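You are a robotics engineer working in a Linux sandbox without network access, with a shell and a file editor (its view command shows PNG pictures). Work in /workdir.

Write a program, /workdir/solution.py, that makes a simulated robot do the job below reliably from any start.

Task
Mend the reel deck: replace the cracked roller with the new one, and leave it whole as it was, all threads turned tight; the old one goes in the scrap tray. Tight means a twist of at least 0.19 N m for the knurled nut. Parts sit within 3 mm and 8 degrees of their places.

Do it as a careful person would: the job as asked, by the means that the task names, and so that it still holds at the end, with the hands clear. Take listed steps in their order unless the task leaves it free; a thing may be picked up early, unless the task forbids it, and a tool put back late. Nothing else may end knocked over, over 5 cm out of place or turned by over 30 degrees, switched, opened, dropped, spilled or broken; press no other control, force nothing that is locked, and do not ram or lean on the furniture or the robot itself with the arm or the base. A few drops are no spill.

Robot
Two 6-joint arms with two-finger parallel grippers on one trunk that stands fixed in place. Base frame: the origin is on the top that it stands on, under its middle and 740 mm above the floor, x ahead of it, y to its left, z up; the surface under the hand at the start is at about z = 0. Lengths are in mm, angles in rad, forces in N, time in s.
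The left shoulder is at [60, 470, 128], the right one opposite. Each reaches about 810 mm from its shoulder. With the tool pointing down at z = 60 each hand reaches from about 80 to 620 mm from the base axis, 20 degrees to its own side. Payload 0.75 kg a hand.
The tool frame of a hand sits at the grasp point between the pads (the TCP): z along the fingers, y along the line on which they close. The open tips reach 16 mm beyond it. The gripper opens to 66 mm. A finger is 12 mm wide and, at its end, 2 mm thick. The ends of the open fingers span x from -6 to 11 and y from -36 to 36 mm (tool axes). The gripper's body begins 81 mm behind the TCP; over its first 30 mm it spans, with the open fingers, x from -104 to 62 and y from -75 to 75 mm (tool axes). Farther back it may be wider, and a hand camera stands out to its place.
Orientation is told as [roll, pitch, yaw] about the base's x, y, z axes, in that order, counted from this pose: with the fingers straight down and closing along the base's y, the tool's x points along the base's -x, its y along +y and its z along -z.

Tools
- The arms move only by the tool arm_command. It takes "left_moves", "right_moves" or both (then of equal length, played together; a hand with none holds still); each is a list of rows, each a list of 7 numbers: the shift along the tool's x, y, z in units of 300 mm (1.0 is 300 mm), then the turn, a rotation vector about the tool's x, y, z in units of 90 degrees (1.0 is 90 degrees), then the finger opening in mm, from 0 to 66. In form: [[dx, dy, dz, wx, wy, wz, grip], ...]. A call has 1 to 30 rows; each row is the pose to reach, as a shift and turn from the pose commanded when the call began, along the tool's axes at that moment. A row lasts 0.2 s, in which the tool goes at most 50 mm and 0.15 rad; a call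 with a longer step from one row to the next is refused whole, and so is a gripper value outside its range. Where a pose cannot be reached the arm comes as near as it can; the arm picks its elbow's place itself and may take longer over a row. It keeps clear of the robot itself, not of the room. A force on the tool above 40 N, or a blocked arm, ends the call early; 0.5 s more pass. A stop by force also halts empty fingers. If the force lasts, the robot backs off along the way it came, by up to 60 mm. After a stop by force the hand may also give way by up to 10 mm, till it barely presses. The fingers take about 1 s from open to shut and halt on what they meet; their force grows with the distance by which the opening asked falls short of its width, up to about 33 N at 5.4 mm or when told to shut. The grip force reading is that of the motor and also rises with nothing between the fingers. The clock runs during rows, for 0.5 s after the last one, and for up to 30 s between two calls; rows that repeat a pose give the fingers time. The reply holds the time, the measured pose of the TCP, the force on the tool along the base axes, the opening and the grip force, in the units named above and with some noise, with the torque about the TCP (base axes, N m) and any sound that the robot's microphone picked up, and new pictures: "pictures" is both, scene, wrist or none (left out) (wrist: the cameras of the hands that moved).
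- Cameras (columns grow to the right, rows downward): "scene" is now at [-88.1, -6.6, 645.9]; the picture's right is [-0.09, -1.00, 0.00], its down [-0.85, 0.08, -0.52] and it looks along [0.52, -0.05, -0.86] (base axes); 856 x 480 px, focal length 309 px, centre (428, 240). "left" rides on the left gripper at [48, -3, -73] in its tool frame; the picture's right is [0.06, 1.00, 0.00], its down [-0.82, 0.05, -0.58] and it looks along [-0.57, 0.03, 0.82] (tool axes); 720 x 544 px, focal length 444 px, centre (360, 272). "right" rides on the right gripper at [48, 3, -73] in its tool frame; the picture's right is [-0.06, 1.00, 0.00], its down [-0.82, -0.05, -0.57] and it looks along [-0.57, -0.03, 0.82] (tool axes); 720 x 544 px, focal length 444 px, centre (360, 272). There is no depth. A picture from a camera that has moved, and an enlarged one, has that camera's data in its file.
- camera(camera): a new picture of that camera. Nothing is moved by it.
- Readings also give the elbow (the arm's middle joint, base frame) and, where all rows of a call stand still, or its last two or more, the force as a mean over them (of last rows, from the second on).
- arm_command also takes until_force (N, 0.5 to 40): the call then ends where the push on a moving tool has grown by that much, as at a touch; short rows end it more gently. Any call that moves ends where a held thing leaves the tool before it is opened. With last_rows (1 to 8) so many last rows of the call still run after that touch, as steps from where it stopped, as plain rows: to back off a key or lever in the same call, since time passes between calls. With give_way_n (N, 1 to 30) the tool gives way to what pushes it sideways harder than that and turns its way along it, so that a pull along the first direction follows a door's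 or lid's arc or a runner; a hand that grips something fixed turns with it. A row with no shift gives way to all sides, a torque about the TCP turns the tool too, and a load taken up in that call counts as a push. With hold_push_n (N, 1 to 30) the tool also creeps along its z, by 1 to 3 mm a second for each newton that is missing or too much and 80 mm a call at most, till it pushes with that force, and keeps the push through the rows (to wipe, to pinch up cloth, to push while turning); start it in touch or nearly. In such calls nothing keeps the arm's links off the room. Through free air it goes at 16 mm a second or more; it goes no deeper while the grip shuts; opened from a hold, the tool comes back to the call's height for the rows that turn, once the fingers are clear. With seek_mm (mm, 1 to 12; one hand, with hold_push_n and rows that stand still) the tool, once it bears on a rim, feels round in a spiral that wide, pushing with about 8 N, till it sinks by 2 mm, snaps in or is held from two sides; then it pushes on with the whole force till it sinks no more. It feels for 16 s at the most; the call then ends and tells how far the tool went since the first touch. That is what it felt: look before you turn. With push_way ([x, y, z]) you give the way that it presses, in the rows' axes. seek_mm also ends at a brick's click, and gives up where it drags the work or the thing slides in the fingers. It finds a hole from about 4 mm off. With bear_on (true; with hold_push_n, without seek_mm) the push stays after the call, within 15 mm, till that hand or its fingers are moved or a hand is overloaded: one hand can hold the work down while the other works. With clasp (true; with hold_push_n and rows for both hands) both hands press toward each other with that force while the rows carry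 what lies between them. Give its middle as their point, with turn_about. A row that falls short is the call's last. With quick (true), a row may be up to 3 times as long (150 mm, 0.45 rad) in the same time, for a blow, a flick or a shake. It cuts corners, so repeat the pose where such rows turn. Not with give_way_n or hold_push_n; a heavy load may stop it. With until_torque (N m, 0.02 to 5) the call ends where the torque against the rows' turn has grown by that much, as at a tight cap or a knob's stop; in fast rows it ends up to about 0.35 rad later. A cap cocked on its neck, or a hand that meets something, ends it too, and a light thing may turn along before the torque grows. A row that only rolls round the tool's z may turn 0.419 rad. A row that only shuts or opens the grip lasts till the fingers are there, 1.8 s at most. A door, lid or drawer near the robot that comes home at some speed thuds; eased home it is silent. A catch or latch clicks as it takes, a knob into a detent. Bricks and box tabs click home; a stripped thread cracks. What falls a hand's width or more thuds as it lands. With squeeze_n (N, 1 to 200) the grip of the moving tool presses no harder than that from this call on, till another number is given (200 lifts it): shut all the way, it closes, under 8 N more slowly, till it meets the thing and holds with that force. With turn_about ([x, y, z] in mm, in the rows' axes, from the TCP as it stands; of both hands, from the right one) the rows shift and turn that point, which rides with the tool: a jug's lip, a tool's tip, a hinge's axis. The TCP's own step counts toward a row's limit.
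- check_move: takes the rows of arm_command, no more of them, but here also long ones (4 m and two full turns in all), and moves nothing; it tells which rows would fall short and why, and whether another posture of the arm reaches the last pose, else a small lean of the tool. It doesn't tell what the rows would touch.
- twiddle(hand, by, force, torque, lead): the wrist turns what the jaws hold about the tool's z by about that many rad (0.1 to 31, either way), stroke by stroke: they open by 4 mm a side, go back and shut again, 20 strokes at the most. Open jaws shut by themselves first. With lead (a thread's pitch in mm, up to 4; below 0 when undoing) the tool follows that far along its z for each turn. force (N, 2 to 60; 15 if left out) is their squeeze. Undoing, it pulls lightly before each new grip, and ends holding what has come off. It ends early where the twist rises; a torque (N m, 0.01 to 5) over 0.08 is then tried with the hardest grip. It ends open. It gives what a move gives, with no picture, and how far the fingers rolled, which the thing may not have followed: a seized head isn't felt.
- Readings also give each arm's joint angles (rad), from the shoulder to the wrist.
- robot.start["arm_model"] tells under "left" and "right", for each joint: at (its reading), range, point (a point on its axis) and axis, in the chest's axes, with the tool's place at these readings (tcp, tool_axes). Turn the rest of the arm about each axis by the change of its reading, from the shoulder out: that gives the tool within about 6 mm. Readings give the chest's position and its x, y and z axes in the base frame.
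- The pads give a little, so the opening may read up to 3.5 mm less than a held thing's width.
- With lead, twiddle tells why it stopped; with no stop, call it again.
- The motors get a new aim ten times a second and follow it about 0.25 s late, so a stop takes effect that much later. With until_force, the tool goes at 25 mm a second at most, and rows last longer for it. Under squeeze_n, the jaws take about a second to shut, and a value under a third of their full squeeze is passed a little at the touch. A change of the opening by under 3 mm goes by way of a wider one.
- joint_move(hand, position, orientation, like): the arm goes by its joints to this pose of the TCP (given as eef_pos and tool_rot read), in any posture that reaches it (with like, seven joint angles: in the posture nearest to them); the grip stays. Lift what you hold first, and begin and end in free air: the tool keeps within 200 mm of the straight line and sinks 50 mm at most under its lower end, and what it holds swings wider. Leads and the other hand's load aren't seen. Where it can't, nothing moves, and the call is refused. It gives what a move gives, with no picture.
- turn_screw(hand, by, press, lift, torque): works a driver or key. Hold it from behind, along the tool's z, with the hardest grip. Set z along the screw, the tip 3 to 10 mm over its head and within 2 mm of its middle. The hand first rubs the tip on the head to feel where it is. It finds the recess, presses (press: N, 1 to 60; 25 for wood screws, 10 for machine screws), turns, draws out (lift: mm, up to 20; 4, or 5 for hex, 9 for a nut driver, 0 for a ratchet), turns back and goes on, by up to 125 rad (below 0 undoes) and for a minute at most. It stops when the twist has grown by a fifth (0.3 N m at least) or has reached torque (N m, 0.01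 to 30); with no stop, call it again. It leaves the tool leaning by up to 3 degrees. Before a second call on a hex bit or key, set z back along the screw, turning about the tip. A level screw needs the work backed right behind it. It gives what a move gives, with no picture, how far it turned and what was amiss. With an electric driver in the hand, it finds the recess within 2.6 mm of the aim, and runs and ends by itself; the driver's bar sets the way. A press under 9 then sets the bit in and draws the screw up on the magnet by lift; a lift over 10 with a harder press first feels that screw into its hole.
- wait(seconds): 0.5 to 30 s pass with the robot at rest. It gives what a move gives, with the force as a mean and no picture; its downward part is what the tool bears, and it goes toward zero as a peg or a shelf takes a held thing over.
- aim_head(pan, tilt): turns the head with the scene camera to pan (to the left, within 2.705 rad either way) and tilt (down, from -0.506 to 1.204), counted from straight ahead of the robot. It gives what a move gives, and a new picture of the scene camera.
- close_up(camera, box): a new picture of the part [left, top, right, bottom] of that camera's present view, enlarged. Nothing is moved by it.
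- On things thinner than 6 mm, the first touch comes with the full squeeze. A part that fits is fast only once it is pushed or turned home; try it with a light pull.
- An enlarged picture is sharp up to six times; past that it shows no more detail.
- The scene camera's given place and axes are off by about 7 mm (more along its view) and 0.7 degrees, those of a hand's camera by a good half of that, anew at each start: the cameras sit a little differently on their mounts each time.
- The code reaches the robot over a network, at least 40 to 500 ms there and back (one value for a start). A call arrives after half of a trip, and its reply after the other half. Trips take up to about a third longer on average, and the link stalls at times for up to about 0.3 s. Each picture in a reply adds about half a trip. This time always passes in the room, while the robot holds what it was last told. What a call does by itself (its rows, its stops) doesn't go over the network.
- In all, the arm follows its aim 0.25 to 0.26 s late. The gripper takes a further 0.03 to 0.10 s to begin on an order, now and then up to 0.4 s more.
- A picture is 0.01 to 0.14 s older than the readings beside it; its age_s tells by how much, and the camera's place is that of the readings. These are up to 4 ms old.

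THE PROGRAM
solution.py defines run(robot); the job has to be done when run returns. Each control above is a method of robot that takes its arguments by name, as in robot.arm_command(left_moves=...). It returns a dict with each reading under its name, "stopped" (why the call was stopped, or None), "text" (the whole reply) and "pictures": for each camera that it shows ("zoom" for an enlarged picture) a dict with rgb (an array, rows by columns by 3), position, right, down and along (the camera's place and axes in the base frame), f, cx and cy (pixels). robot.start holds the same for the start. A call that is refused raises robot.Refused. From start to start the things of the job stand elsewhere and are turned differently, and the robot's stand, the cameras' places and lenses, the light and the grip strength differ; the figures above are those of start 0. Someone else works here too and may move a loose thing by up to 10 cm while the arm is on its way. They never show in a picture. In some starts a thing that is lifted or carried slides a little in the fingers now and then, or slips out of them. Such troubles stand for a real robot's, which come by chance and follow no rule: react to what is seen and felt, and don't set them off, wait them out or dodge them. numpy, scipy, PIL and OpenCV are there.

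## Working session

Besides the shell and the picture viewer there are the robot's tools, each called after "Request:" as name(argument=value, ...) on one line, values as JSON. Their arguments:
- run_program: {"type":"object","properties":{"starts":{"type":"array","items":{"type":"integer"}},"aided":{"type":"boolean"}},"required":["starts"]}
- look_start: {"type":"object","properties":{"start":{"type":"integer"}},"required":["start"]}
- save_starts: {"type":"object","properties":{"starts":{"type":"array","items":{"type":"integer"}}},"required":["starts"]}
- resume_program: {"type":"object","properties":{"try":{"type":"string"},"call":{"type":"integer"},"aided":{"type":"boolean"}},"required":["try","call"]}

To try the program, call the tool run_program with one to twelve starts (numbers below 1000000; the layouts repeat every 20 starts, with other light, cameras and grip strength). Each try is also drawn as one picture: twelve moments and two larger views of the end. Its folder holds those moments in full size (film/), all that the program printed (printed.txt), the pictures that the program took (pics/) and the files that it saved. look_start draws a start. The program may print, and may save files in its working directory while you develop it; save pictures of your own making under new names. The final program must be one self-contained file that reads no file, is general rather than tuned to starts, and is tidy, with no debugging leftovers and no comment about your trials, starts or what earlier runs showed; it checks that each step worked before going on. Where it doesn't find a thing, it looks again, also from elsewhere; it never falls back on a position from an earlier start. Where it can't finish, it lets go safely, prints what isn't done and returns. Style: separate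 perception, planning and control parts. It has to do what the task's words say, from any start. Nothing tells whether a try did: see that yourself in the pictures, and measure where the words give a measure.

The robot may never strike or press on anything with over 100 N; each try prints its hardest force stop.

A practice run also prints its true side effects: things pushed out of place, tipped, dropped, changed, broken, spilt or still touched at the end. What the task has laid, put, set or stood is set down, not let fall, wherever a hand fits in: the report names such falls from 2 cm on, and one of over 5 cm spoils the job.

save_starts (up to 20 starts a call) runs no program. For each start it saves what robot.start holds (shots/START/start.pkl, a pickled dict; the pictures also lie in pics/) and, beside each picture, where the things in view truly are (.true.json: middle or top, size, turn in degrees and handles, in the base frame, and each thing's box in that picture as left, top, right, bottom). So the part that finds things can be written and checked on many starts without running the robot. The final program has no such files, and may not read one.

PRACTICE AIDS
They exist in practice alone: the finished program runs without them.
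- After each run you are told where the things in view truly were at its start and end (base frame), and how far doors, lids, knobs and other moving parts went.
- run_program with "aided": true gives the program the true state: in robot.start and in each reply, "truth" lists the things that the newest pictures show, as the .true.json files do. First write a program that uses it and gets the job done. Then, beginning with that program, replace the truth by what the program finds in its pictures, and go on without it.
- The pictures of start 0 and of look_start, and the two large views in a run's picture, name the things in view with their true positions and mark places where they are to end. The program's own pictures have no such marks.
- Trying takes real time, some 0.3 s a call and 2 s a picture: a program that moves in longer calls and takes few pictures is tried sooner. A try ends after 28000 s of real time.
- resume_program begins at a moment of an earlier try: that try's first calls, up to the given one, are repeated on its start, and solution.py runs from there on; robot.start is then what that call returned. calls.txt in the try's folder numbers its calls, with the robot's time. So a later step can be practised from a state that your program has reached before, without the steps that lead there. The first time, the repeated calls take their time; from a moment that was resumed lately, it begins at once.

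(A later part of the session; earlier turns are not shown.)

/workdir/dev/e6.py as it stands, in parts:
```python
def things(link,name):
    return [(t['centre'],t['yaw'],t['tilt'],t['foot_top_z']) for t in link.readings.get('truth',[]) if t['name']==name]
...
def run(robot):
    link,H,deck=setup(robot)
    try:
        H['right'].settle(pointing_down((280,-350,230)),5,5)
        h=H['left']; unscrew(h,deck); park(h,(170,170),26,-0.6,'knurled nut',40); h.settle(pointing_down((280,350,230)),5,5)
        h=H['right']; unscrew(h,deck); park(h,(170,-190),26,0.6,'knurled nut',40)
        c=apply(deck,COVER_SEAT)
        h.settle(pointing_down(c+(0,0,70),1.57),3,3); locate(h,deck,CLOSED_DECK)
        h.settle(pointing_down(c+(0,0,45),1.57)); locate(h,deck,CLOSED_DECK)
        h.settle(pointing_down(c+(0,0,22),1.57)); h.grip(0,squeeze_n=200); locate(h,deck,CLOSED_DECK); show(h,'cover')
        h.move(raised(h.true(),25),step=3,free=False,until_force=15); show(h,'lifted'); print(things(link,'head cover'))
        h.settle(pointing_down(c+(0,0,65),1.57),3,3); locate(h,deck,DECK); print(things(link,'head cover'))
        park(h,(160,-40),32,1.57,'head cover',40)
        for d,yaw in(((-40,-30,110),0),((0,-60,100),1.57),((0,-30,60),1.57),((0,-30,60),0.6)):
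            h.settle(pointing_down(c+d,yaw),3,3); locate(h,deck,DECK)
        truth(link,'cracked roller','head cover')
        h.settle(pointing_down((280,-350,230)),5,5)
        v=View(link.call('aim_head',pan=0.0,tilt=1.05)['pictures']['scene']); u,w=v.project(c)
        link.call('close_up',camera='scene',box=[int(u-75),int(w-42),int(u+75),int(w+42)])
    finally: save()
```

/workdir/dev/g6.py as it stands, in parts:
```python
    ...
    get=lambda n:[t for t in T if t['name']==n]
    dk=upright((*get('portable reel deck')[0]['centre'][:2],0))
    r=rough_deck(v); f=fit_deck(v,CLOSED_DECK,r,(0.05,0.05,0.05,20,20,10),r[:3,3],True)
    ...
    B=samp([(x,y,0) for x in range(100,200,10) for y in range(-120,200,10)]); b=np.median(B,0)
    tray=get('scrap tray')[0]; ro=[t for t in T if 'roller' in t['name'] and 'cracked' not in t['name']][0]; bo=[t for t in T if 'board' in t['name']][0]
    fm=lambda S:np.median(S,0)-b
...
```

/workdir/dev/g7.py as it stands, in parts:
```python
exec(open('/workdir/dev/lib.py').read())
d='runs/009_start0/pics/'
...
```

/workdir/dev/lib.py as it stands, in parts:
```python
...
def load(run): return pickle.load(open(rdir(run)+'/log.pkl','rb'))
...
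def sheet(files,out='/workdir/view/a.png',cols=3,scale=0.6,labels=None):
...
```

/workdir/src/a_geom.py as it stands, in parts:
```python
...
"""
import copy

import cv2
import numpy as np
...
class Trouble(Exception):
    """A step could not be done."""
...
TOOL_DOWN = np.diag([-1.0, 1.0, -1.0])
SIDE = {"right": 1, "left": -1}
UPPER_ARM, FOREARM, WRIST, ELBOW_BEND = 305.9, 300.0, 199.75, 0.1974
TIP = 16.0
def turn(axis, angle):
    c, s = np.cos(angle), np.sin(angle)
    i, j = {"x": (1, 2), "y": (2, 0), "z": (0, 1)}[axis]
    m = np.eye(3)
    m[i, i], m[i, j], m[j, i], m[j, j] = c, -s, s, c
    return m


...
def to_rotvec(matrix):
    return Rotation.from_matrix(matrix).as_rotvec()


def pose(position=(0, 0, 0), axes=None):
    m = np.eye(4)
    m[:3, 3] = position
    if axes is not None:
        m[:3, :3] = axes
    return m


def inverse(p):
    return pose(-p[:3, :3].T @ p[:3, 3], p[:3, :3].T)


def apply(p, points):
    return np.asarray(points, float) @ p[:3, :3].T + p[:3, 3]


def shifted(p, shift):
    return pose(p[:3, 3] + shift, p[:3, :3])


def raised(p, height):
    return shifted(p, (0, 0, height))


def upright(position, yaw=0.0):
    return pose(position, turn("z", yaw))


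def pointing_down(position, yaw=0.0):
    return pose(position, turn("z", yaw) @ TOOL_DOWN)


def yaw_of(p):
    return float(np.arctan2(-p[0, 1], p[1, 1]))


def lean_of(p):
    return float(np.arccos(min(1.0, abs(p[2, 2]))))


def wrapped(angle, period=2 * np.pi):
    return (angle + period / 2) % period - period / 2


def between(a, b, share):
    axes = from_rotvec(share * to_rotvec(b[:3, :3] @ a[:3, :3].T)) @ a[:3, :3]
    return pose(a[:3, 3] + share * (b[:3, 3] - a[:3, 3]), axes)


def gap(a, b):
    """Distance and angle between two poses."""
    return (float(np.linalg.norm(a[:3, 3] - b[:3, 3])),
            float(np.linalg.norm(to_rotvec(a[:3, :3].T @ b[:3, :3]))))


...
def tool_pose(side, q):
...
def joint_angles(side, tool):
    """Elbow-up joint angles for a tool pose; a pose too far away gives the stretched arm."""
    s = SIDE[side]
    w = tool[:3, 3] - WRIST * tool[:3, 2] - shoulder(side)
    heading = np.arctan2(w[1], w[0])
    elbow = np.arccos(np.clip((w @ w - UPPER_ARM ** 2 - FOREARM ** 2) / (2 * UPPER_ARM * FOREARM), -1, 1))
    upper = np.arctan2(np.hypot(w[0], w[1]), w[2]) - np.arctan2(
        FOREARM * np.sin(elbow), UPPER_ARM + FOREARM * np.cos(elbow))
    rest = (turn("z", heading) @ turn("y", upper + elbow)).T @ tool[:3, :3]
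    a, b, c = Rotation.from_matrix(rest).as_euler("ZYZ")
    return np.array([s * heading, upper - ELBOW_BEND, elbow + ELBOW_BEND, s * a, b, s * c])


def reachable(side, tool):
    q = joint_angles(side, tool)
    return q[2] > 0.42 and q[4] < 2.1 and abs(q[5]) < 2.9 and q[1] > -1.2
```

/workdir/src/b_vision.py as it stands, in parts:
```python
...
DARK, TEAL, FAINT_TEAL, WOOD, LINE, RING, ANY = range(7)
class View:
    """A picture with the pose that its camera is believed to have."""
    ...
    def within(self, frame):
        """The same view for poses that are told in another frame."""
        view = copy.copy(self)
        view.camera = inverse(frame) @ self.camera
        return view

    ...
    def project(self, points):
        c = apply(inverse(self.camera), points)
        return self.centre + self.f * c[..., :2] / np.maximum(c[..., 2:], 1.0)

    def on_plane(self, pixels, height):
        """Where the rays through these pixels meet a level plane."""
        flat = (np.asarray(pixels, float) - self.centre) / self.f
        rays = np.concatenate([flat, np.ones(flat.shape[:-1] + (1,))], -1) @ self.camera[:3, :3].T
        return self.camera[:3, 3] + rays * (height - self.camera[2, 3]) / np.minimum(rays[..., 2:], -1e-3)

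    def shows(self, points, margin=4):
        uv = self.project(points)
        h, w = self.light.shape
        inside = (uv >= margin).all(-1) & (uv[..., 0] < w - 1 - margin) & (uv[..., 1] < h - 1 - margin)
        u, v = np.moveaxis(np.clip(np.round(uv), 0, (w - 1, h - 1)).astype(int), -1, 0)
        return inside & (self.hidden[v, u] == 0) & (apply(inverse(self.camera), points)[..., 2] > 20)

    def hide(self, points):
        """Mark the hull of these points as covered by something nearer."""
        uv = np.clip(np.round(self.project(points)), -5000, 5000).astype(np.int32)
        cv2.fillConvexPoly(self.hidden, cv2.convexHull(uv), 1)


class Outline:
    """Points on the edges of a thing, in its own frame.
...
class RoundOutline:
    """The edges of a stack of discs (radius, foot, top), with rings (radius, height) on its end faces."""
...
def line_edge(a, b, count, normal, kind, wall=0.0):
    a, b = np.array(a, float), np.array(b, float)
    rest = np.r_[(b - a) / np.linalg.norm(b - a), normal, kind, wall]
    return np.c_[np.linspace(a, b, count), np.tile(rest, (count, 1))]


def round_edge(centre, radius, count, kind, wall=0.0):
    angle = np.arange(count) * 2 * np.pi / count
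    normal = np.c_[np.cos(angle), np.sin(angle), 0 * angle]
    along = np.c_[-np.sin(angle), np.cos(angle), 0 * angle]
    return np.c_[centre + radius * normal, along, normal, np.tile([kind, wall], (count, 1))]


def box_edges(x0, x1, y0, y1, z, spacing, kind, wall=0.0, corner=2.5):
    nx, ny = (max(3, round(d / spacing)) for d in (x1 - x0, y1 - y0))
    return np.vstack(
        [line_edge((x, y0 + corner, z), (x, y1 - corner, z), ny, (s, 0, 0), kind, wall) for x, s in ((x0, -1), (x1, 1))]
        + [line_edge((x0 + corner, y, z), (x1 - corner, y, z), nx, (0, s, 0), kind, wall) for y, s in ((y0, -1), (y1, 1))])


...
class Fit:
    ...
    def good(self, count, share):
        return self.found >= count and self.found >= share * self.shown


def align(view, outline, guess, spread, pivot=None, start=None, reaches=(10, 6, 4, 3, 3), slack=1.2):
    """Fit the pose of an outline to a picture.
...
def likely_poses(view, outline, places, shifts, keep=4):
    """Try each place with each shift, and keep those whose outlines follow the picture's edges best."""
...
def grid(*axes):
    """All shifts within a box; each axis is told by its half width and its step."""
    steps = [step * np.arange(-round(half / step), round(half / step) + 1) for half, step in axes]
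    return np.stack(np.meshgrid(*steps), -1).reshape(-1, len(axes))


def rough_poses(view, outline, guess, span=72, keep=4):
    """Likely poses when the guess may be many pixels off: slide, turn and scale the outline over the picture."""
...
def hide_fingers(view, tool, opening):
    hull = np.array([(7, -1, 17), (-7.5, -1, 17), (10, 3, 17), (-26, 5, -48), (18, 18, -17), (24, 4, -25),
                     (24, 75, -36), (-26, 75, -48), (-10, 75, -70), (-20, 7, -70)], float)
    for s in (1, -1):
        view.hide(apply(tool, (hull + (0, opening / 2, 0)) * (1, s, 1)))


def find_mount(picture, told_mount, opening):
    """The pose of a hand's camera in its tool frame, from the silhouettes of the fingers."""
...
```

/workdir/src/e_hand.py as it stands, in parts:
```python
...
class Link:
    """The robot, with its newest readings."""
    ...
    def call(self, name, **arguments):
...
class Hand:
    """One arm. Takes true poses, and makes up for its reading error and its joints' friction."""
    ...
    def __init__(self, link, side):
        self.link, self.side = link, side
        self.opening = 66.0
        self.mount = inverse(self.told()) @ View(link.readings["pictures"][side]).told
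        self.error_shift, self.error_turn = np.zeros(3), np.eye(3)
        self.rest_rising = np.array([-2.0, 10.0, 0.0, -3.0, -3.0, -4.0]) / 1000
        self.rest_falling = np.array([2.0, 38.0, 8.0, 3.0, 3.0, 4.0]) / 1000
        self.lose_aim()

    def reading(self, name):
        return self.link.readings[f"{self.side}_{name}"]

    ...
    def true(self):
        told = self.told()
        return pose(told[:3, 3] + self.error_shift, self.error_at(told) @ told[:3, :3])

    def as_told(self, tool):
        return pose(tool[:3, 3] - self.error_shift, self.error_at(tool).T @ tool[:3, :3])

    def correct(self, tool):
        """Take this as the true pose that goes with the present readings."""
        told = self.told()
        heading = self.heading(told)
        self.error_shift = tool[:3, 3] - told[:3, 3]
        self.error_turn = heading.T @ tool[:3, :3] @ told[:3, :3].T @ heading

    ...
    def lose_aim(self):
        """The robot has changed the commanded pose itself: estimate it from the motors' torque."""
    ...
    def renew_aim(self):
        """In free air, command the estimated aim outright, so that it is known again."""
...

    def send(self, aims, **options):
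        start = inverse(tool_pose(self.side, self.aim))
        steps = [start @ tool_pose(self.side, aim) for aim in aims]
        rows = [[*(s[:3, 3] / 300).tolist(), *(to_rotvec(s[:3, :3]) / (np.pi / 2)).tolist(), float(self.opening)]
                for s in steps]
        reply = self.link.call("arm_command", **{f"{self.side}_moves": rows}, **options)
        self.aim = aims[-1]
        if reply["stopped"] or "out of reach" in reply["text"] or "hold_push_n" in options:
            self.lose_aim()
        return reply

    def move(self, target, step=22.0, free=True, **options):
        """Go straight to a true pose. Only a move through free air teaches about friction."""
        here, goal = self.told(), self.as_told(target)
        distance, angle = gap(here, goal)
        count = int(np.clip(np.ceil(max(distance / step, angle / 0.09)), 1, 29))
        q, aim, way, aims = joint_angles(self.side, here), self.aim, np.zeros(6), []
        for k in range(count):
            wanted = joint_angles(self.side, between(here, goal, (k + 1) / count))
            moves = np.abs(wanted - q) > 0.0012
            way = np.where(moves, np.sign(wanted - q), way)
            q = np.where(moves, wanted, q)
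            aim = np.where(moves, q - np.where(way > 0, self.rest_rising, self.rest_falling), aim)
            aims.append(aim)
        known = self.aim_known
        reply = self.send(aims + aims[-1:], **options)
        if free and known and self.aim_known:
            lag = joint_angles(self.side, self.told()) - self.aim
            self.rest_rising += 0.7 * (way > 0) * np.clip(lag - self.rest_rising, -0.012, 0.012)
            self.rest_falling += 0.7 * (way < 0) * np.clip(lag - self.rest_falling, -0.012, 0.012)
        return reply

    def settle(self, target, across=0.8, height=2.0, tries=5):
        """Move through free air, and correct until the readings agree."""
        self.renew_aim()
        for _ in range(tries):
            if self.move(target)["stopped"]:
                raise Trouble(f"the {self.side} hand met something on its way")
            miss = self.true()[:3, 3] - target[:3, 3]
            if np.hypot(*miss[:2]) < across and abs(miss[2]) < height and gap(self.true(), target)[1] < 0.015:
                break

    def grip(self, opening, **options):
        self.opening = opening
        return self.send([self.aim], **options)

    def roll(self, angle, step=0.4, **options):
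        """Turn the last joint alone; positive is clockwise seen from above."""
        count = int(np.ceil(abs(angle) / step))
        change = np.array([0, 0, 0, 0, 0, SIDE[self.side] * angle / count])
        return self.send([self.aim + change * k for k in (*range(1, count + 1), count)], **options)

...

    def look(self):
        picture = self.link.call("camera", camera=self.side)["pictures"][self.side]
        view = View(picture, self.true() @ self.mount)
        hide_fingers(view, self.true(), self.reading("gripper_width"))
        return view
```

```bash
cd /workdir
cat > src/c_things.py <<'E'

@dataclass(frozen=True)
class Shape:
    """A kind of part. Its frame lies in its foot."""

    outline: object
    size: tuple
    pinch: float
    waist: float
    colour: object
    ups: tuple = (0.0,)

    @property
    def is_round(self):
        return isinstance(self.outline, RoundOutline)

    def hull(self):
        if self.is_round:
            return np.vstack([round_edge((0, 0, z), radius + 1, 12, ANY)[:, :3]
                              for radius, *ends in self.outline.discs for z in ends])
        return np.array([(x * self.size[0], y * self.size[1], z) for x in (-0.53, 0.53) for y in (-0.51, 0.51)
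                         for z in (0, self.size[2] / 2)])


def is_brass(shade, green, warm):
    return warm + green > 0.22


def is_black(shade, green, warm):
    return (shade < -0.85) & (warm < 0.25)


def is_brown(shade, green, warm):
    return (green < -0.06) & (green > -0.3) & (shade < -0.3)


def is_teal(shade, green, warm):
    return green > 0.33


def is_red(shade, green, warm):
    return green < -0.42


def is_bare(shade, green, warm):
    return (np.abs(green) < 0.05) & (np.abs(warm) < 0.17) & (shade > -0.7)


# The deck's frame lies under its middle, with x toward the reels.
PLATE = 62.6
DECK_SIZE = (234.0, 270.0, PLATE)
STUDS = {"left": np.array([-42.0, 75.0, 93.0]), "right": np.array([-42.0, -75.0, 93.0])}
STUD_TOP, PITCH, THREAD = 104.0, 1.0, 6.0
COVER_SEAT = np.array([-42.0, 0.0, 80.0])
PIN, PIN_TOP = np.array([-42.0, -25.0, 66.0]), 85.0
TRAY_SIZE, TRAY_FLOOR = (130.0, 170.0, 30.0), 4.0
BENCH = ((-40.0, 560.0), (-600.0, 600.0))

DECK = Outline(
    box_edges(81.0, 101.5, -17.5, 17.5, PLATE, 4.4, DARK),
    box_edges(-108.2, -81.1, -112.6, -55.6, PLATE, 4.4, LINE),
    *[round_edge((60.4, s * 70.25, 67.5), 29.9, 32, DARK, 3.7) for s in (1, -1)],
    *[round_edge((60.4, s * 70.25, 69.0), 23.0, 24, RING) for s in (1, -1)],
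    *[line_edge((-105, s * 125.5, 62.1), (105, s * 125.5, 62.1), 24, (0, -s, 0), WOOD) for s in (1, -1)],
    *[line_edge((x, y - 7, 67.7), (x, y + 7, 67.7), 4, (s, 0, 0), DARK, 3.5)
      for y in np.arange(5) * 25 - 4.85 for x, s in ((-105.0, -1), (-87.6, 1))],
    *[line_edge((-101, y, 67.7), (-91, y, 67.7), 4, (0, s, 0), DARK, 3.5) for y, s in ((-15.85, -1), (106.15, 1))])
COVER_RIM = Outline(
    line_edge((28, -88, 13), (28, 88, 13), 36, (1, 0, 0), TEAL, 2.8),
    *[line_edge((-25, s * 92, 13), (25, s * 92, 13), 12, (0, s, 0), TEAL, 2.8) for s in (1, -1)],
    *[line_edge((-28, s * 67, 13), (-28, s * 89, 13), 5, (-1, 0, 0), TEAL, 2.8) for s in (1, -1)])
CLOSED_DECK = Outline(DECK, COVER_RIM.rows + np.r_[COVER_SEAT, np.zeros(8)])
COVER_OUTLINE = Outline(
    COVER_RIM, line_edge((-28, -58, 13), (-28, 58, 13), 24, (-1, 0, 0), TEAL, 13),
    *[line_edge((-8, s * 35.1, 25), (8, s * 35.1, 25), 8, (0, s, 0), FAINT_TEAL, 12) for s in (1, -1)],
    *[round_edge((0, s * 75, 13), 3.7, 8, ANY) for s in (1, -1)])
NUT_OUTLINE = RoundOutline([(7.5, 0, 8.5), (12.6, 8.5, 23)], [(3.3, 0.5), (3.3, 22.5)])
ROLLER_OUTLINE = RoundOutline([(15, 0, 18)], [(8, -0.1), (8, 18.1), (4, -0.1), (4, 18.1)])

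COVER = Shape(COVER_OUTLINE, (56, 184, 27), 20, 23, is_teal)
NUT = Shape(NUT_OUTLINE, (26, 26, 23), 14, 25, is_brass, (0.0, np.pi / 2, np.pi))
NEW_ROLLER = Shape(ROLLER_OUTLINE, (30, 30, 18), 8, 29.5, is_black, (0.0, np.pi / 2))
OLD_ROLLER = Shape(ROLLER_OUTLINE, (30, 30, 18), 8, 29.5, is_brown, (0.0, np.pi / 2))


def bench_grid(step):
    return np.stack(np.meshgrid(*[np.arange(low, high, step) for low, high in BENCH], [0.0], indexing="ij"), -1)[:, :, 0]


def tint(view, blur=0.5):
    """The picture's shade, green and warm, counted from the bench's own colour."""
    points = bench_grid(20.0)
    u, v = np.round(view.project(points[view.shows(points)])).astype(int).T
    return [cv2.GaussianBlur(c, (0, 0), blur) - np.median(c[v, u]) for c in (view.shade, view.green, view.warm)]


def bare_bench(view, step=4.0):
    """Points on the bench, and how far round each of them it is seen to be empty."""
    points = bench_grid(step)
    u, v = np.moveaxis(np.round(view.project(points)).astype(int), -1, 0)
    shown = view.shows(points)
    bare = shown & is_bare(*tint(view, 2.0))[v * shown, u * shown]
    return points, step * cv2.distanceTransform(np.pad(bare, 1).astype(np.uint8), cv2.DIST_L2, 5)[1:-1, 1:-1]


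def over(frame, size, point, margin=0.0):
    return bool((np.abs(apply(inverse(frame), point)[:2]) < np.array(size[:2]) / 2 + margin).all())


def patches(view, colour, size, level):
    """Level poses of the patches that have this colour and about this size, if they rest at `level`."""
    mask = (colour(*tint(view)) & (view.hidden == 0)).astype(np.uint8)
    reach = int(np.clip(3 * view.f / view.camera[2, 3], 1, 12))
    mask = cv2.morphologyEx(mask, cv2.MORPH_CLOSE, cv2.getStructuringElement(cv2.MORPH_ELLIPSE, (2 * reach + 1,) * 2))
    found = []
    for contour in cv2.findContours(mask, cv2.RETR_LIST, cv2.CHAIN_APPROX_NONE)[0]:
        points = view.on_plane(contour[:, 0], level + size[2] / 2)[:, :2].astype(np.float32)
        middle, (width, length), degrees = cv2.minAreaRect(points)
        if width > length:
            width, length, degrees = length, width, degrees + 90
        fits = all(0.6 * want - 5 < got < 1.2 * want + 22 for got, want in zip((width, length), size))
        if fits and all(low < at < high for at, (low, high) in zip(middle, BENCH)):
            found.append(upright((*middle, level), wrapped(np.radians(degrees), np.pi)))
    return found


def rough_places(view, shape, deck):
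    """Where a part may lie: on the deck, or on what is beside it."""
    on_deck = [p for p in patches(view, shape.colour, shape.size, PLATE) if over(deck, DECK_SIZE, p[:3, 3])]
    beside = [p for p in patches(view, shape.colour, shape.size, 5.0)
              if not over(deck, DECK_SIZE, view.on_plane(view.project(p[:3, 3]), PLATE), -10)]
    return beside + on_deck


def rough_decks(view):
    return [cover @ pose(-COVER_SEAT) for cover in patches(view, is_teal, COVER.size, COVER_SEAT[2])]


def fit_deck(view, outline, guess, doubt, pivot):
    """Fit the deck; `doubt` tells by how many mm the guess may be off, with turns about `pivot` to match."""
    starts = rough_poses(view, outline, guess) if doubt > 5 else [guess]
    spread = (doubt / 200,) * 3 + (doubt,) * 3
    return max((align(view, outline, guess, spread, pivot, start) for start in starts), key=lambda f: f.found)


def best_fit(view, shape, starts, spread):
    fits = [align(view, shape.outline, start, spread, apply(start, (0, 0, shape.pinch)), reaches=reaches)
            for start in starts for reaches in ((4, 3, 3), (12, 8, 5, 3, 3))]
    return max(fits, key=lambda f: f.found / (f.shown + 20))


def fit_held(view, shape, hold):
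    """The pose of a part in the fingers, where it may have slid and swung. The view is in the tool's frame."""
    spread = (0.02, 0.1, 0.01, 3, 0.6, 3)
    fit = best_fit(view, shape, [hold], spread)
    if fit.good(30, 0.72) and gap(fit.place, hold)[0] < 1:
        return fit
    pinch = pose(apply(hold, (0, 0, shape.pinch)))
    swung = [pinch @ pose(axes=turn("y", a)) @ inverse(pinch) @ hold for a in np.arange(-0.7, 0.71, 0.035)]
    return best_fit(view, shape, [hold] + likely_poses(view, shape.outline, swung, grid((12, 1), (1, 1), (12, 1))), spread)


def fit_resting(view, shape, guess, span):
    """The pose of a part that rests within `span` of the guess, turned about as the guess is."""
    turns = [0.0] if shape.is_round else np.arange(-span, span + 1, 2) / 100
    places = [pose(guess[:3, 3], turn("z", a) @ guess[:3, :3]) for a in turns]
    shifts = grid((span, 1), (span, 1), (span * 0.6, 2))
    return best_fit(view, shape, [guess] + likely_poses(view, shape.outline, places, shifts), (0.02, 0.02, 0.02, 4, 4, 4))


def fit_fallen(view, shape, guess):
    """The pose of a part that may lie near the guess in any way."""
    middle = pose(guess[:3, 3] + (0, 0, shape.size[2] / 2))
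    if shape.is_round:
        turns = [turn("z", a) @ turn("y", up) for up in shape.ups
                 for a in np.arange(0, 2 * np.pi, 0.2 if np.sin(up) > 0.5 else 7)]
    else:
        turns = [turn("z", yaw_of(guess) + a) @ turn("x", b) for a in np.arange(-0.15, 0.16, 0.05)
                 for b in np.arange(-0.3, 0.31, 0.1)]
    places = [middle @ pose(axes=axes) @ pose((0, 0, -shape.size[2] / 2)) for axes in turns]
    starts = likely_poses(view, shape.outline, places, grid((15, 1.5), (15, 1.5), (18, 3)), keep=8)
    return best_fit(view, shape, starts, (0.15, 0.15, 0.15, 4, 4, 4))
E
cat > src/d_plan.py <<'E'


# ---------------------------------------------------------------- planning

PINCH_DEPTH = 12.0
TRAVEL_HEIGHT = 160.0
CAMERA_POST = (pose(), (90.0, 90.0, 700.0))
DECK_BLOCKS = [((0, 0), DECK_SIZE), ((-96, 45), (18, 122, 68)), ((-30, 40), (17, 40, 79)), ((-23.5, -25), (6, 6, 83)),
               *[((x, s * y), size) for s in (1, -1) for x, y, size in (
                   (60, 70, (60, 60, 69)), (60, 70, (8, 8, 85)), (-10, 110, (10, 10, 76)), (-42, 75, (10, 10, 90)))]]


def other(side):
    return "left" if side == "right" else "right"


def viewing_yaw(side):
    """With this yaw a hand's camera looks over the deck."""
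    return 0.6 * SIDE[side]


def backed(tool, distance):
    return tool @ pose((0, 0, -distance))


def gripper_points(opening):
    fingers = [(x, s * (opening / 2 + share * min(2 + back / 2, 42)), TIP - back) for back in np.arange(0, 97, 8)
               for x in (-4 - back / 3, 0, 7 + back / 4) for share in (0, 0.5, 1) for s in (1, -1)]
    body = [(x, y, z) for x in np.linspace(-104, 62, 9) for y in np.linspace(-75, 75, 7) for z in (-81, -111)]
    return np.array(fingers + body)


def clearances(tool, opening, blocks):
    """How far the gripper stays from the bench and from each block (a level pose with a size)."""
    points = apply(tool, gripper_points(opening))
    found = [points[:, 2].min()]
    for place, size in blocks:
        local = apply(inverse(place), points)
        out = np.c_[np.abs(local[:, :2]) - np.array(size[:2]) / 2, local[:, 2] - size[2]]
        found.append((np.linalg.norm(out.clip(0), axis=1) + out.max(1).clip(max=0)).min())
    return np.array(found)


def best_pose(hand, choices, opening, blocks):
    """Of these poses of a part and its pose in the fingers, the pair that suits the arm and leaves most room."""
    def cost(choice):
        tool = choice[0] @ inverse(choice[1])
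        room = clearances(tool, opening, blocks)
        if room.min() < 0 or not (hand.reaches(tool) and hand.reaches(backed(tool, 35))):
            return np.inf
        return 3 * (14 - room).clip(0).sum() + 5 * abs(wrapped(yaw_of(tool) - viewing_yaw(hand.side))) + 40 * lean_of(tool)
    best = min(choices, key=cost)
    return best if cost(best) < np.inf else None


def hold_for(shape, swing=0.0, spin=0.0):
    """A part's pose in the fingers, with its axis swung away from theirs."""
    return pose((0, 0, PINCH_DEPTH), TOOL_DOWN @ turn("y", swing) @ turn("z", spin)) @ pose((0, 0, -shape.pinch))


def tilt_of(place):
    return float(np.arccos(np.clip(place[2, 2], -1, 1)))


def grasps(shape, place):
    """Ways to take a part. One that has fallen over is taken with the hand leaning toward its top."""
    if not shape.is_round:
        return [(place, hold_for(shape, spin=spin)) for spin in (np.pi / 2, -np.pi / 2)]
    tilt = tilt_of(place)
    if tilt < 0.6:
        return [(place @ upright((0, 0, 0), a), hold_for(shape)) for a in np.arange(32) * np.pi / 16]
    headings = np.arange(16) * np.pi / 8 if tilt > 2.6 else [np.arctan2(place[1, 2], place[0, 2])]
    leans = np.arange(0.6, 1.0, 0.1)
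    return [(pose(place[:3, 3], turn("z", heading) @ turn("y", tilt) @ turn("z", flip)),
             hold_for(shape, np.cos(flip) * (tilt - lean)))
            for heading in headings for flip in (0, np.pi) for lean in leans]


def rests(shape, hold, spot):
    """Ways to set a held part down at a spot: on its foot, or on its side if it is too far from upright."""
    if not shape.is_round:
        return [(spot, hold)]
    swing = np.arctan2(hold[0, 2], -hold[2, 2])
    turns = [upright(spot[:3, 3], a) for a in np.arange(32) * np.pi / 16]
    if abs(swing) < 1.3:
        return [(t, hold) for t in turns]
    lying = pose((0, 0, shape.size[0] / 2), turn("y", -np.sign(swing) * np.pi / 2)) @ pose((0, 0, -shape.pinch))
    return [(t @ lying, hold) for t in turns]


def free_spots(points, room, shape, near, level_axes):
    """Spots with room for the part and the fingers, the nearest first."""
    step = points[1, 0, 0] - points[0, 0, 0]
    for along in np.linspace(-1, 1, 5) * (shape.size[1] - shape.size[0]) / 2:
        shift = np.round(along * level_axes[:2, 1] / step).astype(int)
        room = np.minimum(room, np.roll(room, shift, (0, 1)))
    spots = points[room > 42]
    return [pose(spot, level_axes) for spot in spots[np.argsort(np.linalg.norm(spots[:, :2] - near, axis=1))][::3]]
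E
python3 - <<'E'
a=open('/workdir/src/a_geom.py').read()
a=a.replace('import copy\n','import copy\nfrom dataclasses import dataclass\n')
a=a.replace("/ (2 * UPPER_ARM * FOREARM), -1, 1))","/ (2 * UPPER_ARM * FOREARM), -1, 0.995))")
a=a.replace("return q[2] > 0.42 and q[4] < 2.1 and abs(q[5]) < 2.9 and q[1] > -1.2","return q[1] > -1.2 and 0.42 < q[2] < 2.7 and abs(q[3]) < 2.0 and 0.3 < q[4] < 2.1 and abs(q[5]) < 2.9")
open('/workdir/src/a_geom.py','w').write(a)
import pickle
st=pickle.load(open('/workdir/shots/0/start.pkl','rb')); print(st.keys()); print(st['arm_model']['right'])
E
```

```text
dict_keys(['stopped', 'text', 'clock', 'left_eef_pos', 'left_tool_rot', 'left_ft_force', 'left_moment', 'left_gripper_width', 'left_gripper_force', 'left_joint angles', 'left_elbow', 'right_eef_pos', 'right_tool_rot', 'right_ft_force', 'right_moment', 'right_gripper_width', 'right_gripper_force', 'right_joint angles', 'right_elbow', 'chest position', 'chest axes', 'head pan, tilt', 'pictures', 'arm_model'])
{'at': [0.87197, 0.11467, 0.0, 1.29765, 0.00105, 1.74323, 0.87109], 'range': [[-3.05433, 3.05433], [-1.81514, 1.22173], [0.0, 0.0], [0.03491, 3.10669], [-3.05433, 3.05433], [-1.8326, 2.19911], [-3.05433, 3.05433]], 'point': [[60.0, -470.0, -48.0], [60.0, -470.0, 0.0], [60.0, -470.0, 0.0], [120.1, -398.4, 291.3], [247.2, -247.3, 322.8], [310.7, -171.7, 338.6], [309.7, -172.7, 233.9]], 'axis': [[0.0, 0.0, 1.0], [-0.7656, 0.6434, 0.0], [0.0, 0.0, 0.0], [-0.7656, 0.6434, 0.0], [0.6353, 0.756, 0.1579], [-0.7657, 0.6432, 0.001], [-0.0097, -0.01, -0.9999]], 'slides': [False, False, False, False, False, False, False], 'tcp': [308.9, -173.7, 138.9], 'tool_axes': [[-1.0, -0.0001, 0.0089], [-0.0002, 1.0, -0.01], [-0.0089, -0.01, -0.9999]]}
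```

```bash
cd /workdir && python3 - <<'E'
s=open('src/d_plan.py').read()
s=s.replace('''    leans = np.arange(0.6, 1.0, 0.1)
    return [(pose(place[:3, 3], turn("z", heading) @ turn("y", tilt) @ turn("z", flip)),
             hold_for(shape, np.cos(flip) * (tilt - lean)))
            for heading in headings for flip in (0, np.pi) for lean in leans]
''','''    middle = pose(apply(place, (0, 0, shape.pinch)))
    return [(middle @ pose(axes=turn("z", heading) @ turn("y", tilt) @ turn("z", flip)) @ pose((0, 0, -shape.pinch)),
             hold_for(shape, np.cos(flip) * (tilt - lean)))
            for heading in headings for flip, lean in ((0, 0.62), (0, 0.74), (np.pi, 0.85), (np.pi, 0.95))]
''')
s=s.replace('''    swing = np.arctan2(hold[0, 2], -hold[2, 2])
''','''    swing = np.arctan2(-hold[0, 2], -hold[2, 2])
''').replace('turn("y", -np.sign(swing) * np.pi / 2)','turn("y", np.sign(swing) * np.pi / 2)')
open('src/d_plan.py','w').write(s)
s=open('src/c_things.py').read()
s=s.replace('(30, 30, 18), 8, 29.5','(30, 30, 18), 10, 29.5')
open('src/c_things.py','w').write(s)

s=open('src/e_hand.py').read()
old=s[s.index("    def send(self"):s.index("    def grip(self")]
new='''    def send(self, aims, **options):
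        start = inverse(tool_pose(self.side, self.aim))
        steps = [start @ tool_pose(self.side, aim) for aim in aims]
        rows = [[*(s[:3, 3] / 300).tolist(), *(to_rotvec(s[:3, :3]) / (np.pi / 2)).tolist(), float(self.opening)]
                for s in steps]
        reply = self.link.call("arm_command", **{f"{self.side}_moves": rows}, **options)
        self.aim = aims[-1]
        if reply["stopped"] or "out of reach" in reply["text"] or "hold_push_n" in options:
            self.lose_aim()
        self.check_load()
        return reply

    def check_load(self):
        if self.load and self.reading("gripper_width") < self.load.shape.waist - 7:
            part, self.load = self.load, None
            part.place, part.lost = self.true() @ part.hold, True
            raise Trouble(f"the {part.name} slipped out of the fingers")

    def path(self, goal, step):
        """Joint angles along a straight line. The last joint takes the way that stays within its range."""
        ends = [joint_angles(self.side, p) for p in (self.told(), goal)]
        bare = [tool_pose(self.side, q * (1, 1, 1, 1, 1, 0)) for q in ends]
        distance, angle = gap(*bare)
        count = int(np.ceil(max(distance / step, (angle + abs(ends[1][5] - ends[0][5])) / 0.11, 1)))
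        path = []
        for share in np.linspace(0, 1, count + 1):
            q = joint_angles(self.side, between(*bare, share))
            path.append(np.r_[q[:5], ends[0][5] + share * (ends[1][5] - ends[0][5])])
        return path

    def move(self, target, step=22.0, free=True, **options):
        """Go straight to a true pose. Only a move through free air teaches about friction."""
        q, *path = self.path(self.as_told(target), step)
        aim, way, aims = self.aim, np.zeros(6), []
        for wanted in path:
            moves = np.abs(wanted - q) > 0.0012
            way = np.where(moves, np.sign(wanted - q), way)
            q = np.where(moves, wanted, q)
            aim = np.where(moves, q - np.where(way > 0, self.rest_rising, self.rest_falling), aim)
            aims.append(aim)
        known = self.aim_known
        for first in range(0, len(aims), 26):
            rows = aims[first:first + 26]
            reply = self.send(rows + rows[-1:], **options)
            if reply["stopped"]:
                return reply
        if free and known and self.aim_known:
            lag = joint_angles(self.side, self.told()) - self.aim
            self.rest_rising += 0.7 * (way > 0) * np.clip(lag - self.rest_rising, -0.012, 0.012)
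            self.rest_falling += 0.7 * (way < 0) * np.clip(lag - self.rest_falling, -0.012, 0.012)
        return reply

    def glide(self, target, step=22.0):
        self.renew_aim()
        if self.move(target, step)["stopped"]:
            raise Trouble(f"the {self.side} hand met something on its way")

    def settle(self, target, across=0.8, height=1.5, tries=5):
        """Move through free air, and correct until the readings agree."""
        for _ in range(tries):
            self.glide(target)
            miss = self.true()[:3, 3] - target[:3, 3]
            if np.hypot(*miss[:2]) < across and abs(miss[2]) < height and gap(self.true(), target)[1] < 0.015:
                return
        if np.linalg.norm(miss) > across + height + 3:
            raise Trouble(f"the {self.side} hand does not get to its place")

    def travel(self, target):
        """Go up, across and down to a pose in free air."""
        here = self.true()
        if np.linalg.norm((target - here)[:2, 3]) > 30 or gap(here, target)[1] > 0.5:
            if here[2, 3] < TRAVEL_HEIGHT - 10:
                self.glide(raised(here, TRAVEL_HEIGHT - here[2, 3]))
            if target[2, 3] < TRAVEL_HEIGHT - 10:
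                self.glide(raised(target, TRAVEL_HEIGHT - target[2, 3]))
            self.doubt = max(self.doubt, 3.0)
        self.settle(target, 3, 3)

'''
s=s.replace(old,new)
s=s.replace('''        self.opening = 66.0
''','''        self.opening, self.load, self.doubt = 66.0, None, 15.0
''')
s=s.replace('''    def look(self):
        picture = self.link.call("camera", camera=self.side)["pictures"][self.side]
        view = View(picture, self.true() @ self.mount)
        hide_fingers(view, self.true(), self.reading("gripper_width"))
        return view
''','''    def picture(self):
        return self.link.call("camera", camera=self.side)["pictures"][self.side]

    def view(self):
        view = View(self.picture(), self.true() @ self.mount)
        hide_fingers(view, self.true(), self.reading("gripper_width"))
        return view
''')
open('src/e_hand.py','w').write(s.rstrip()+'\n')
E
cat > src/f_job.py <<'E'


class Part:
    """A loose part: where it was last seen, and its pose in the fingers while it is held."""

    def __init__(self, name, shape):
        self.name, self.shape = name, shape
        self.place, self.hold, self.lost = pose(), None, True


class Workplace:
    """The two hands, and what they and the scene camera have seen of the things."""

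    def __init__(self, robot):
        self.link = Link(robot)
        self.hands = {side: Hand(self.link, side) for side in SIDE}
        self.nuts = {side: Part(f"{side} nut", NUT) for side in SIDE}
        self.cover = Part("cover", COVER)
        self.old, self.new = Part("cracked roller", OLD_ROLLER), Part("new roller", NEW_ROLLER)
        self.parts = [*self.nuts.values(), self.cover, self.old, self.new]
        self.deck, self.tray = None, None
        self.scene_error, self.scene_box = pose(), None

    def holder(self, part):
        return next((hand for hand in self.hands.values() if hand.load is part), None)

    def on_deck(self, point, yaw=0.0):
        return self.deck @ upright(point, yaw)

    def sits_at(self, part, point, across=2.0, height=2.0):
        if part.lost or self.holder(part):
            return False
        miss = apply(inverse(self.deck), part.place[:3, 3]) - point
        return np.hypot(*miss[:2]) < across and abs(miss[2]) < height and tilt_of(part.place) < 0.12

    def blocks(self, but):
        found = [CAMERA_POST, *[(self.on_deck((*at, 0)), size) for at, size in DECK_BLOCKS]]
        if self.tray is not None and not over(self.tray, TRAY_SIZE, but.place[:3, 3]):
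            found.append((self.tray, TRAY_SIZE))
        return found + [(upright(apply(part.place, (0, 0, part.shape.size[2] / 2)) - (0, 0, part.shape.size[2] / 2),
                                 yaw_of(part.place)), part.shape.size)
                        for part in self.parts if part is not but and not part.lost and not self.holder(part)]

    def rest(self, hand, x=280.0):
        target = pointing_down((x, -350 * SIDE[hand.side], 230), viewing_yaw(hand.side))
        if gap(hand.true(), target)[0] > 40:
            hand.travel(target)

    def use(self, side):
        """A hand to work with; the other makes room."""
        self.rest(self.hands[other(side)])
        return self.hands[side]

    def nearer_side(self, place):
        return "left" if place[1, 3] > 0 else "right"

    def calibrate(self, hand):
        told = hand.mount
        for picture in (self.link.robot.start["pictures"][hand.side], None, None):
            if picture is None:
                hand.travel(raised(hand.true(), 30))
            fit = find_mount(picture or hand.picture(), told, hand.reading("gripper_width"))
            if fit.good(40, 0.6):
                hand.mount = fit.place
                return
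        raise Trouble(f"the {hand.side} camera does not show its fingers")

    def aim_head(self, pan=0.0):
        eye = View(self.link.robot.start["pictures"]["scene"]).told[:3, 3]
        view = View(self.link.call("aim_head", pan=pan, tilt=float(np.arctan2(eye[2], 260 - eye[0])))["pictures"]["scene"])
        corners = view.project(np.array([(x, y, 0) for x in (40, 560) for y in (-520, 520)], float))
        box = np.r_[corners.min(0), corners.max(0)].clip(0, view.light.shape[::-1] * 2)
        self.scene_box = box.astype(int).tolist()

    def overview(self):
        view = View(self.link.call("close_up", camera="scene", box=self.scene_box)["pictures"]["zoom"])
        view.camera = self.scene_error @ view.told
        return view

    def overviews(self):
        """Pictures of the whole bench, with the hands out of the way in different places."""
        for x in (280.0, 430.0, 130.0):
            for hand in self.hands.values():
                self.rest(hand, x)
            yield self.overview()

    def find_deck(self, view):
        """Find the deck and set the scene camera by it. The parts that sit on the deck go along."""
        closed = self.deck is None or self.sits_at(self.cover, COVER_SEAT)
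        guesses = rough_decks(view) if closed else []
        if self.deck is not None:
            guesses += [shifted(self.deck, (*shift, 0)) for shift in grid((60, 60), (60, 60))]
        for guess in guesses:
            fit = fit_deck(view, CLOSED_DECK if closed else DECK, guess, 10.0, guess[:3, 3])
            if fit.good(150, 0.6):
                deck = upright(view.on_plane(view.project(fit.place[:3, 3]), 0.0), yaw_of(fit.place))
                self.scene_error = deck @ inverse(fit.place) @ self.scene_error
                view.camera = self.scene_error @ view.told
                for part in self.parts:
                    if self.deck is not None and over(self.deck, DECK_SIZE, part.place[:3, 3]):
                        part.place = deck @ inverse(self.deck) @ part.place
                self.deck = deck
                return True
        return False

    def find_tray(self, view):
        trays = patches(view, is_red, TRAY_SIZE, 0.0)
        if trays:
            self.tray = trays[0]
        return bool(trays)

    def survey(self):
        if not any(self.find_deck(view) and self.find_tray(view) for view in self.overviews()):
            raise Trouble("the deck and the scrap tray were not found")
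        for hand in self.hands.values():
            hand.doubt = 15.0

    def look(self, hand):
        """A picture from a hand. It tells how the load sits and, over the deck, where the hand truly is."""
        view, part = hand.view(), hand.load
        if part:
            fit = fit_held(view.within(hand.true()), part.shape, part.hold)
            if not fit.good(20, 0.45):
                raise Trouble(f"the {part.name} is not seen in the fingers")
            part.hold = fit.place
            view.hide(apply(hand.true() @ part.hold, part.shape.hull()))
        if over(self.deck, DECK_SIZE, hand.true()[:3, 3]):
            outline = CLOSED_DECK if self.sits_at(self.cover, COVER_SEAT) else DECK
            for doubt in (hand.doubt, 15.0):
                fit = fit_deck(view, outline, self.deck, doubt, hand.true()[:3, 3])
                if fit.good(*((60, 0.6) if doubt > 5 else (14, 0.4))):
                    break
            else:
                raise DeckMoved(f"the {hand.side} camera does not show the deck where it was")
            hand.correct(self.deck @ inverse(fit.place) @ hand.true())
            hand.doubt = 0.8
            view.camera, view.hidden = hand.true() @ hand.mount, view.hidden
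        if part:
            part.place = hand.true() @ part.hold
        return view

    def find_bearings(self, hand):
        """Learn a hand's reading error from a wide view of the deck."""
        if hand.doubt > 5:
            hand.travel(self.on_deck(STUDS[hand.side] + (-25, 0, 95), viewing_yaw(hand.side)) @ pose(axes=TOOL_DOWN))
            self.look(hand)

    def sight(self, hand, part, span, fallen=False):
        """Look for a part near its believed place; tell whether it is there."""
        view = self.look(hand)
        fit = fit_resting(view, part.shape, part.place, span)
        if fallen and not fit.good(30, 0.7):
            fit = max(fit, fit_fallen(view, part.shape, part.place), key=lambda f: f.found / (f.shown + 20))
        part.lost = not fit.good(25, 0.55)
        if not part.lost:
            part.place = fit.place
        return not part.lost

    def hover(self, hand, part, span, fallen=False):
        """Look at a part from above."""
        self.find_bearings(hand)
        spot = upright(part.place[:3, 3], yaw_of(part.place))
        choices = [(raised(place, 55), hold) for place, hold in grasps(part.shape, spot)]
        best = best_pose(hand, choices, hand.opening, self.blocks(part))
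        if best is None:
            return False
        hand.travel(best[0] @ inverse(best[1]))
        return self.sight(hand, part, span, fallen)

    def close_views(self, around):
        for shift in ((0, 0), (-60, 130), (-60, -130), (-150, 0)):
            above = pointing_down(np.r_[around[:2, 3] + shift, 220.0])
            hand = self.use(self.nearer_side(above))
            above = above @ upright((0, 0, 0), -viewing_yaw(hand.side))
            if hand.reaches(above) and above[0, 3] > 140:
                hand.travel(above)
                yield hand.view()

    def search(self, part):
        """Find a part anew: take what has its colour and size, and check each from close by."""
        last = part.place
        for view in itertools.chain(self.overviews(), self.close_views(last)):
            others = [p.place for p in self.parts if p is not part and not p.lost and p.shape is part.shape]
            guesses = [g for g in rough_places(view, part.shape, self.deck)
                       if all(np.linalg.norm((g - o)[:2, 3]) > 25 for o in others)]
            for guess in sorted(guesses, key=lambda g: gap(g, last)[0])[:3]:
                part.place = guess
                if not part.shape.is_round and abs(wrapped(yaw_of(guess) - yaw_of(last))) > np.pi / 2:
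                    part.place = guess @ upright((0, 0, 0), np.pi)
                if self.hover(self.use(self.nearer_side(guess)), part, 20, fallen=True):
                    return
        part.place, part.lost = last, True
        raise Trouble(f"the {part.name} was not found")
E
python3 - <<'E'
exec(open('/workdir/dev/lib.py').read())
for k in range(20):
    st=pickle.load(open(f'/workdir/shots/{k}/start.pkl','rb'))
    e=[]
    for s in SIDE:
        q=np.delete(st[s+'_joint angles'],2); e.append(tool_pose(s,q)[:3,3]-st[s+'_eef_pos'])
    v=View(st['pictures']['scene']); T=json.load(open(f'/workdir/shots/{k}/pics/000_scene.true.json')); get=lambda n:np.array([t for t in T if t['name']==n][0]['centre'])
    r=rough_decks(v); f=fit_deck(v,CLOSED_DECK,r[0],10,r[0][:3,3]); deck=upright(v.on_plane(v.project(f.place[:3,3]),0.0),yaw_of(f.place)); v.camera=deck@inverse(f.place)@v.camera
    off=deck[:3,3]-get('portable reel deck'); off[2]=0
    print(k,np.abs(e).max().round(1),v.told[:3,3],round(v.f),len(r),f.found,f.shown,off[:2],round(np.degrees(yaw_of(deck)),1),'tray',[(p[:2,3]-get('scrap tray')[:2]-off[:2]) for p in patches(v,is_red,TRAY_SIZE,0)],'new',[(p[:2,3]-get('new roller')[:2]-off[:2]).round() for p in rough_places(v,NEW_ROLLER,deck)])
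E
```

```text
Traceback (most recent call last):
  File "<stdin>", line 9, in <module>
  File "<stdin>", line 7, in <lambda>
TypeError: string indices must be integers, not 'str'
```

```bash
cd /workdir && cat > dev/t2.py <<'E'
exec(open('/workdir/dev/lib.py').read())
ims=[]
for k in range(20):
    st=pickle.load(open(f'/workdir/shots/{k}/start.pkl','rb'))
    e=[]
    for s in SIDE:
        q=np.delete(st[s+'_joint angles'],2); e.append(tool_pose(s,q)[:3,3]-st[s+'_eef_pos'])
    v=View(st['pictures']['scene']); T=json.load(open(f'/workdir/shots/{k}/pics/000_scene.true.json'))['things']; get=lambda n:np.array([t for t in T if t['name']==n][0]['centre'])
    r=rough_decks(v); f=fit_deck(v,CLOSED_DECK,r[0],10,r[0][:3,3]); deck=upright(v.on_plane(v.project(f.place[:3,3]),0.0),yaw_of(f.place)); v.camera=deck@inverse(f.place)@v.camera
    off=deck[:3,3]-get('portable reel deck'); off[2]=0
    print(k,np.abs(e).max().round(1),v.told[:3,3].round(),round(v.f),len(r),f.found,f.shown,off[:2],round(np.degrees(yaw_of(deck)),1),'tray',*[(p[:2,3]-get('scrap tray')[:2]-off[:2]).round() for p in patches(v,is_red,TRAY_SIZE,0)],'new',*[(p[:2,3]-get('new roller')[:2]-off[:2]).round() for p in rough_places(v,NEW_ROLLER,deck)])
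    P,room=bare_bench(v); im=v.rgb.copy()
    for u,w in np.round(v.project(P[room>42])).astype(int): im[w,u]=(0,0,255)
    for u,w in np.round(v.project(P[(room>0)&(room<5)])).astype(int): im[w,u]=(0,255,0)
    ims.append(im[120:440,160:700])
sheet(ims,cols=4,scale=0.85)
E
python3 dev/t2.py | sed 's/  */ /g'
```

```text
0 0.7 [-88. -7. 646.] 309 1 294 342 [-7.53 -7.93] -0.0 tray [2. 3.] new [-4. 1.]
1 0.3 [-97. 34. 645.] 322 1 293 342 [ 1.96 -9.28] -0.5 tray [6. 2.] new [-2. -0.]
2 0.9 [-75. -13. 664.] 348 1 302 342 [9.5 5.04] 0.3 tray [1. 4.] new [-3. 2.]
3 0.3 [-83. 20. 654.] 323 1 292 342 [-2.65 -2.92] -0.2 tray [4. 3.] new [-219. 265.] [-4. 5.]
4 0.7 [-84. 6. 650.] 321 1 293 342 [-5.14 -5.3 ] 0.1 tray [4. 2.] new [ 5. -3.] [ 48. 257.] [ 56. 398.] [ 46. 392.]
5 0.5 [-87. 1. 647.] 380 1 314 342 [-15.18 11.33] 0.5 tray [0. 4.] new [-214. 332.] [-1. 2.] [348. 329.]
6 0.6 [-94. 25. 644.] 339 1 302 342 [11.54 5.5 ] 0.4 tray [1. 3.] new [ -53. -172.] [-3. 3.]
7 0.8 [-76. -8. 662.] 304 1 282 342 [3.47 2.21] -0.1 tray [2. 2.] new [-6. 4.]
8 0.9 [-92. -14. 643.] 324 1 289 342 [ 0.15 20.01] 1.3 tray [-4. 3.] new [0. 3.]
9 0.4 [-85. 3. 649.] 396 1 311 342 [3.56 6.46] -0.0 tray [3. 2.] new [-323. 367.] [ 4. -3.] [ 95. 412.] [117. 340.]
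10 0.6 [-84. 7. 651.] 384 1 304 342 [-0.18 1.79] 0.6 tray [2. 5.] new [7. 1.] [106. 211.] [104. 345.]
11 0.9 [-99. -5. 636.] 392 1 313 342 [-3.15 0.88] -0.1 tray [4. 4.] new [-6. 4.]
12 0.7 [-85. 6. 649.] 379 1 316 342 [-16.9 10.56] -0.1 tray [4. 3.] new [-352. 304.] [-5. 3.] [ 55. 319.]
13 0.4 [-84. 2. 650.] 349 1 293 342 [13.59 5.68] 0.0 tray [3. 2.] new [-4. 4.]
14 0.8 [-80. 14. 657.] 345 1 307 342 [-5.24 -1.15] 0.1 tray [0. 3.] new [-175. 254.] [-173. 642.] [-4. 4.]
15 0.4 [-78. -22. 661.] 337 1 295 342 [ -7.66 -15.71] 0.3 tray [2. 4.] new [-4. 4.]
16 0.9 [-84. 7. 650.] 340 1 296 342 [0.31 6.29] -0.2 tray [2. 3.] new [-7. 3.]
17 0.4 [-85. 18. 651.] 332 1 287 342 [6.64 6.23] 0.1 tray [1. 2.] new [-2. 4.]
18 1.0 [-83. 5. 652.] 357 1 291 342 [-9.33 -7.2 ] -0.4 tray [5. 3.] new [-6. 6.]
19 0.3 [-75. -5. 662.] 328 1 272 342 [2.39 2.36] 0.4 tray [1. 2.] new [-2. 3.] [135. 498.]
```

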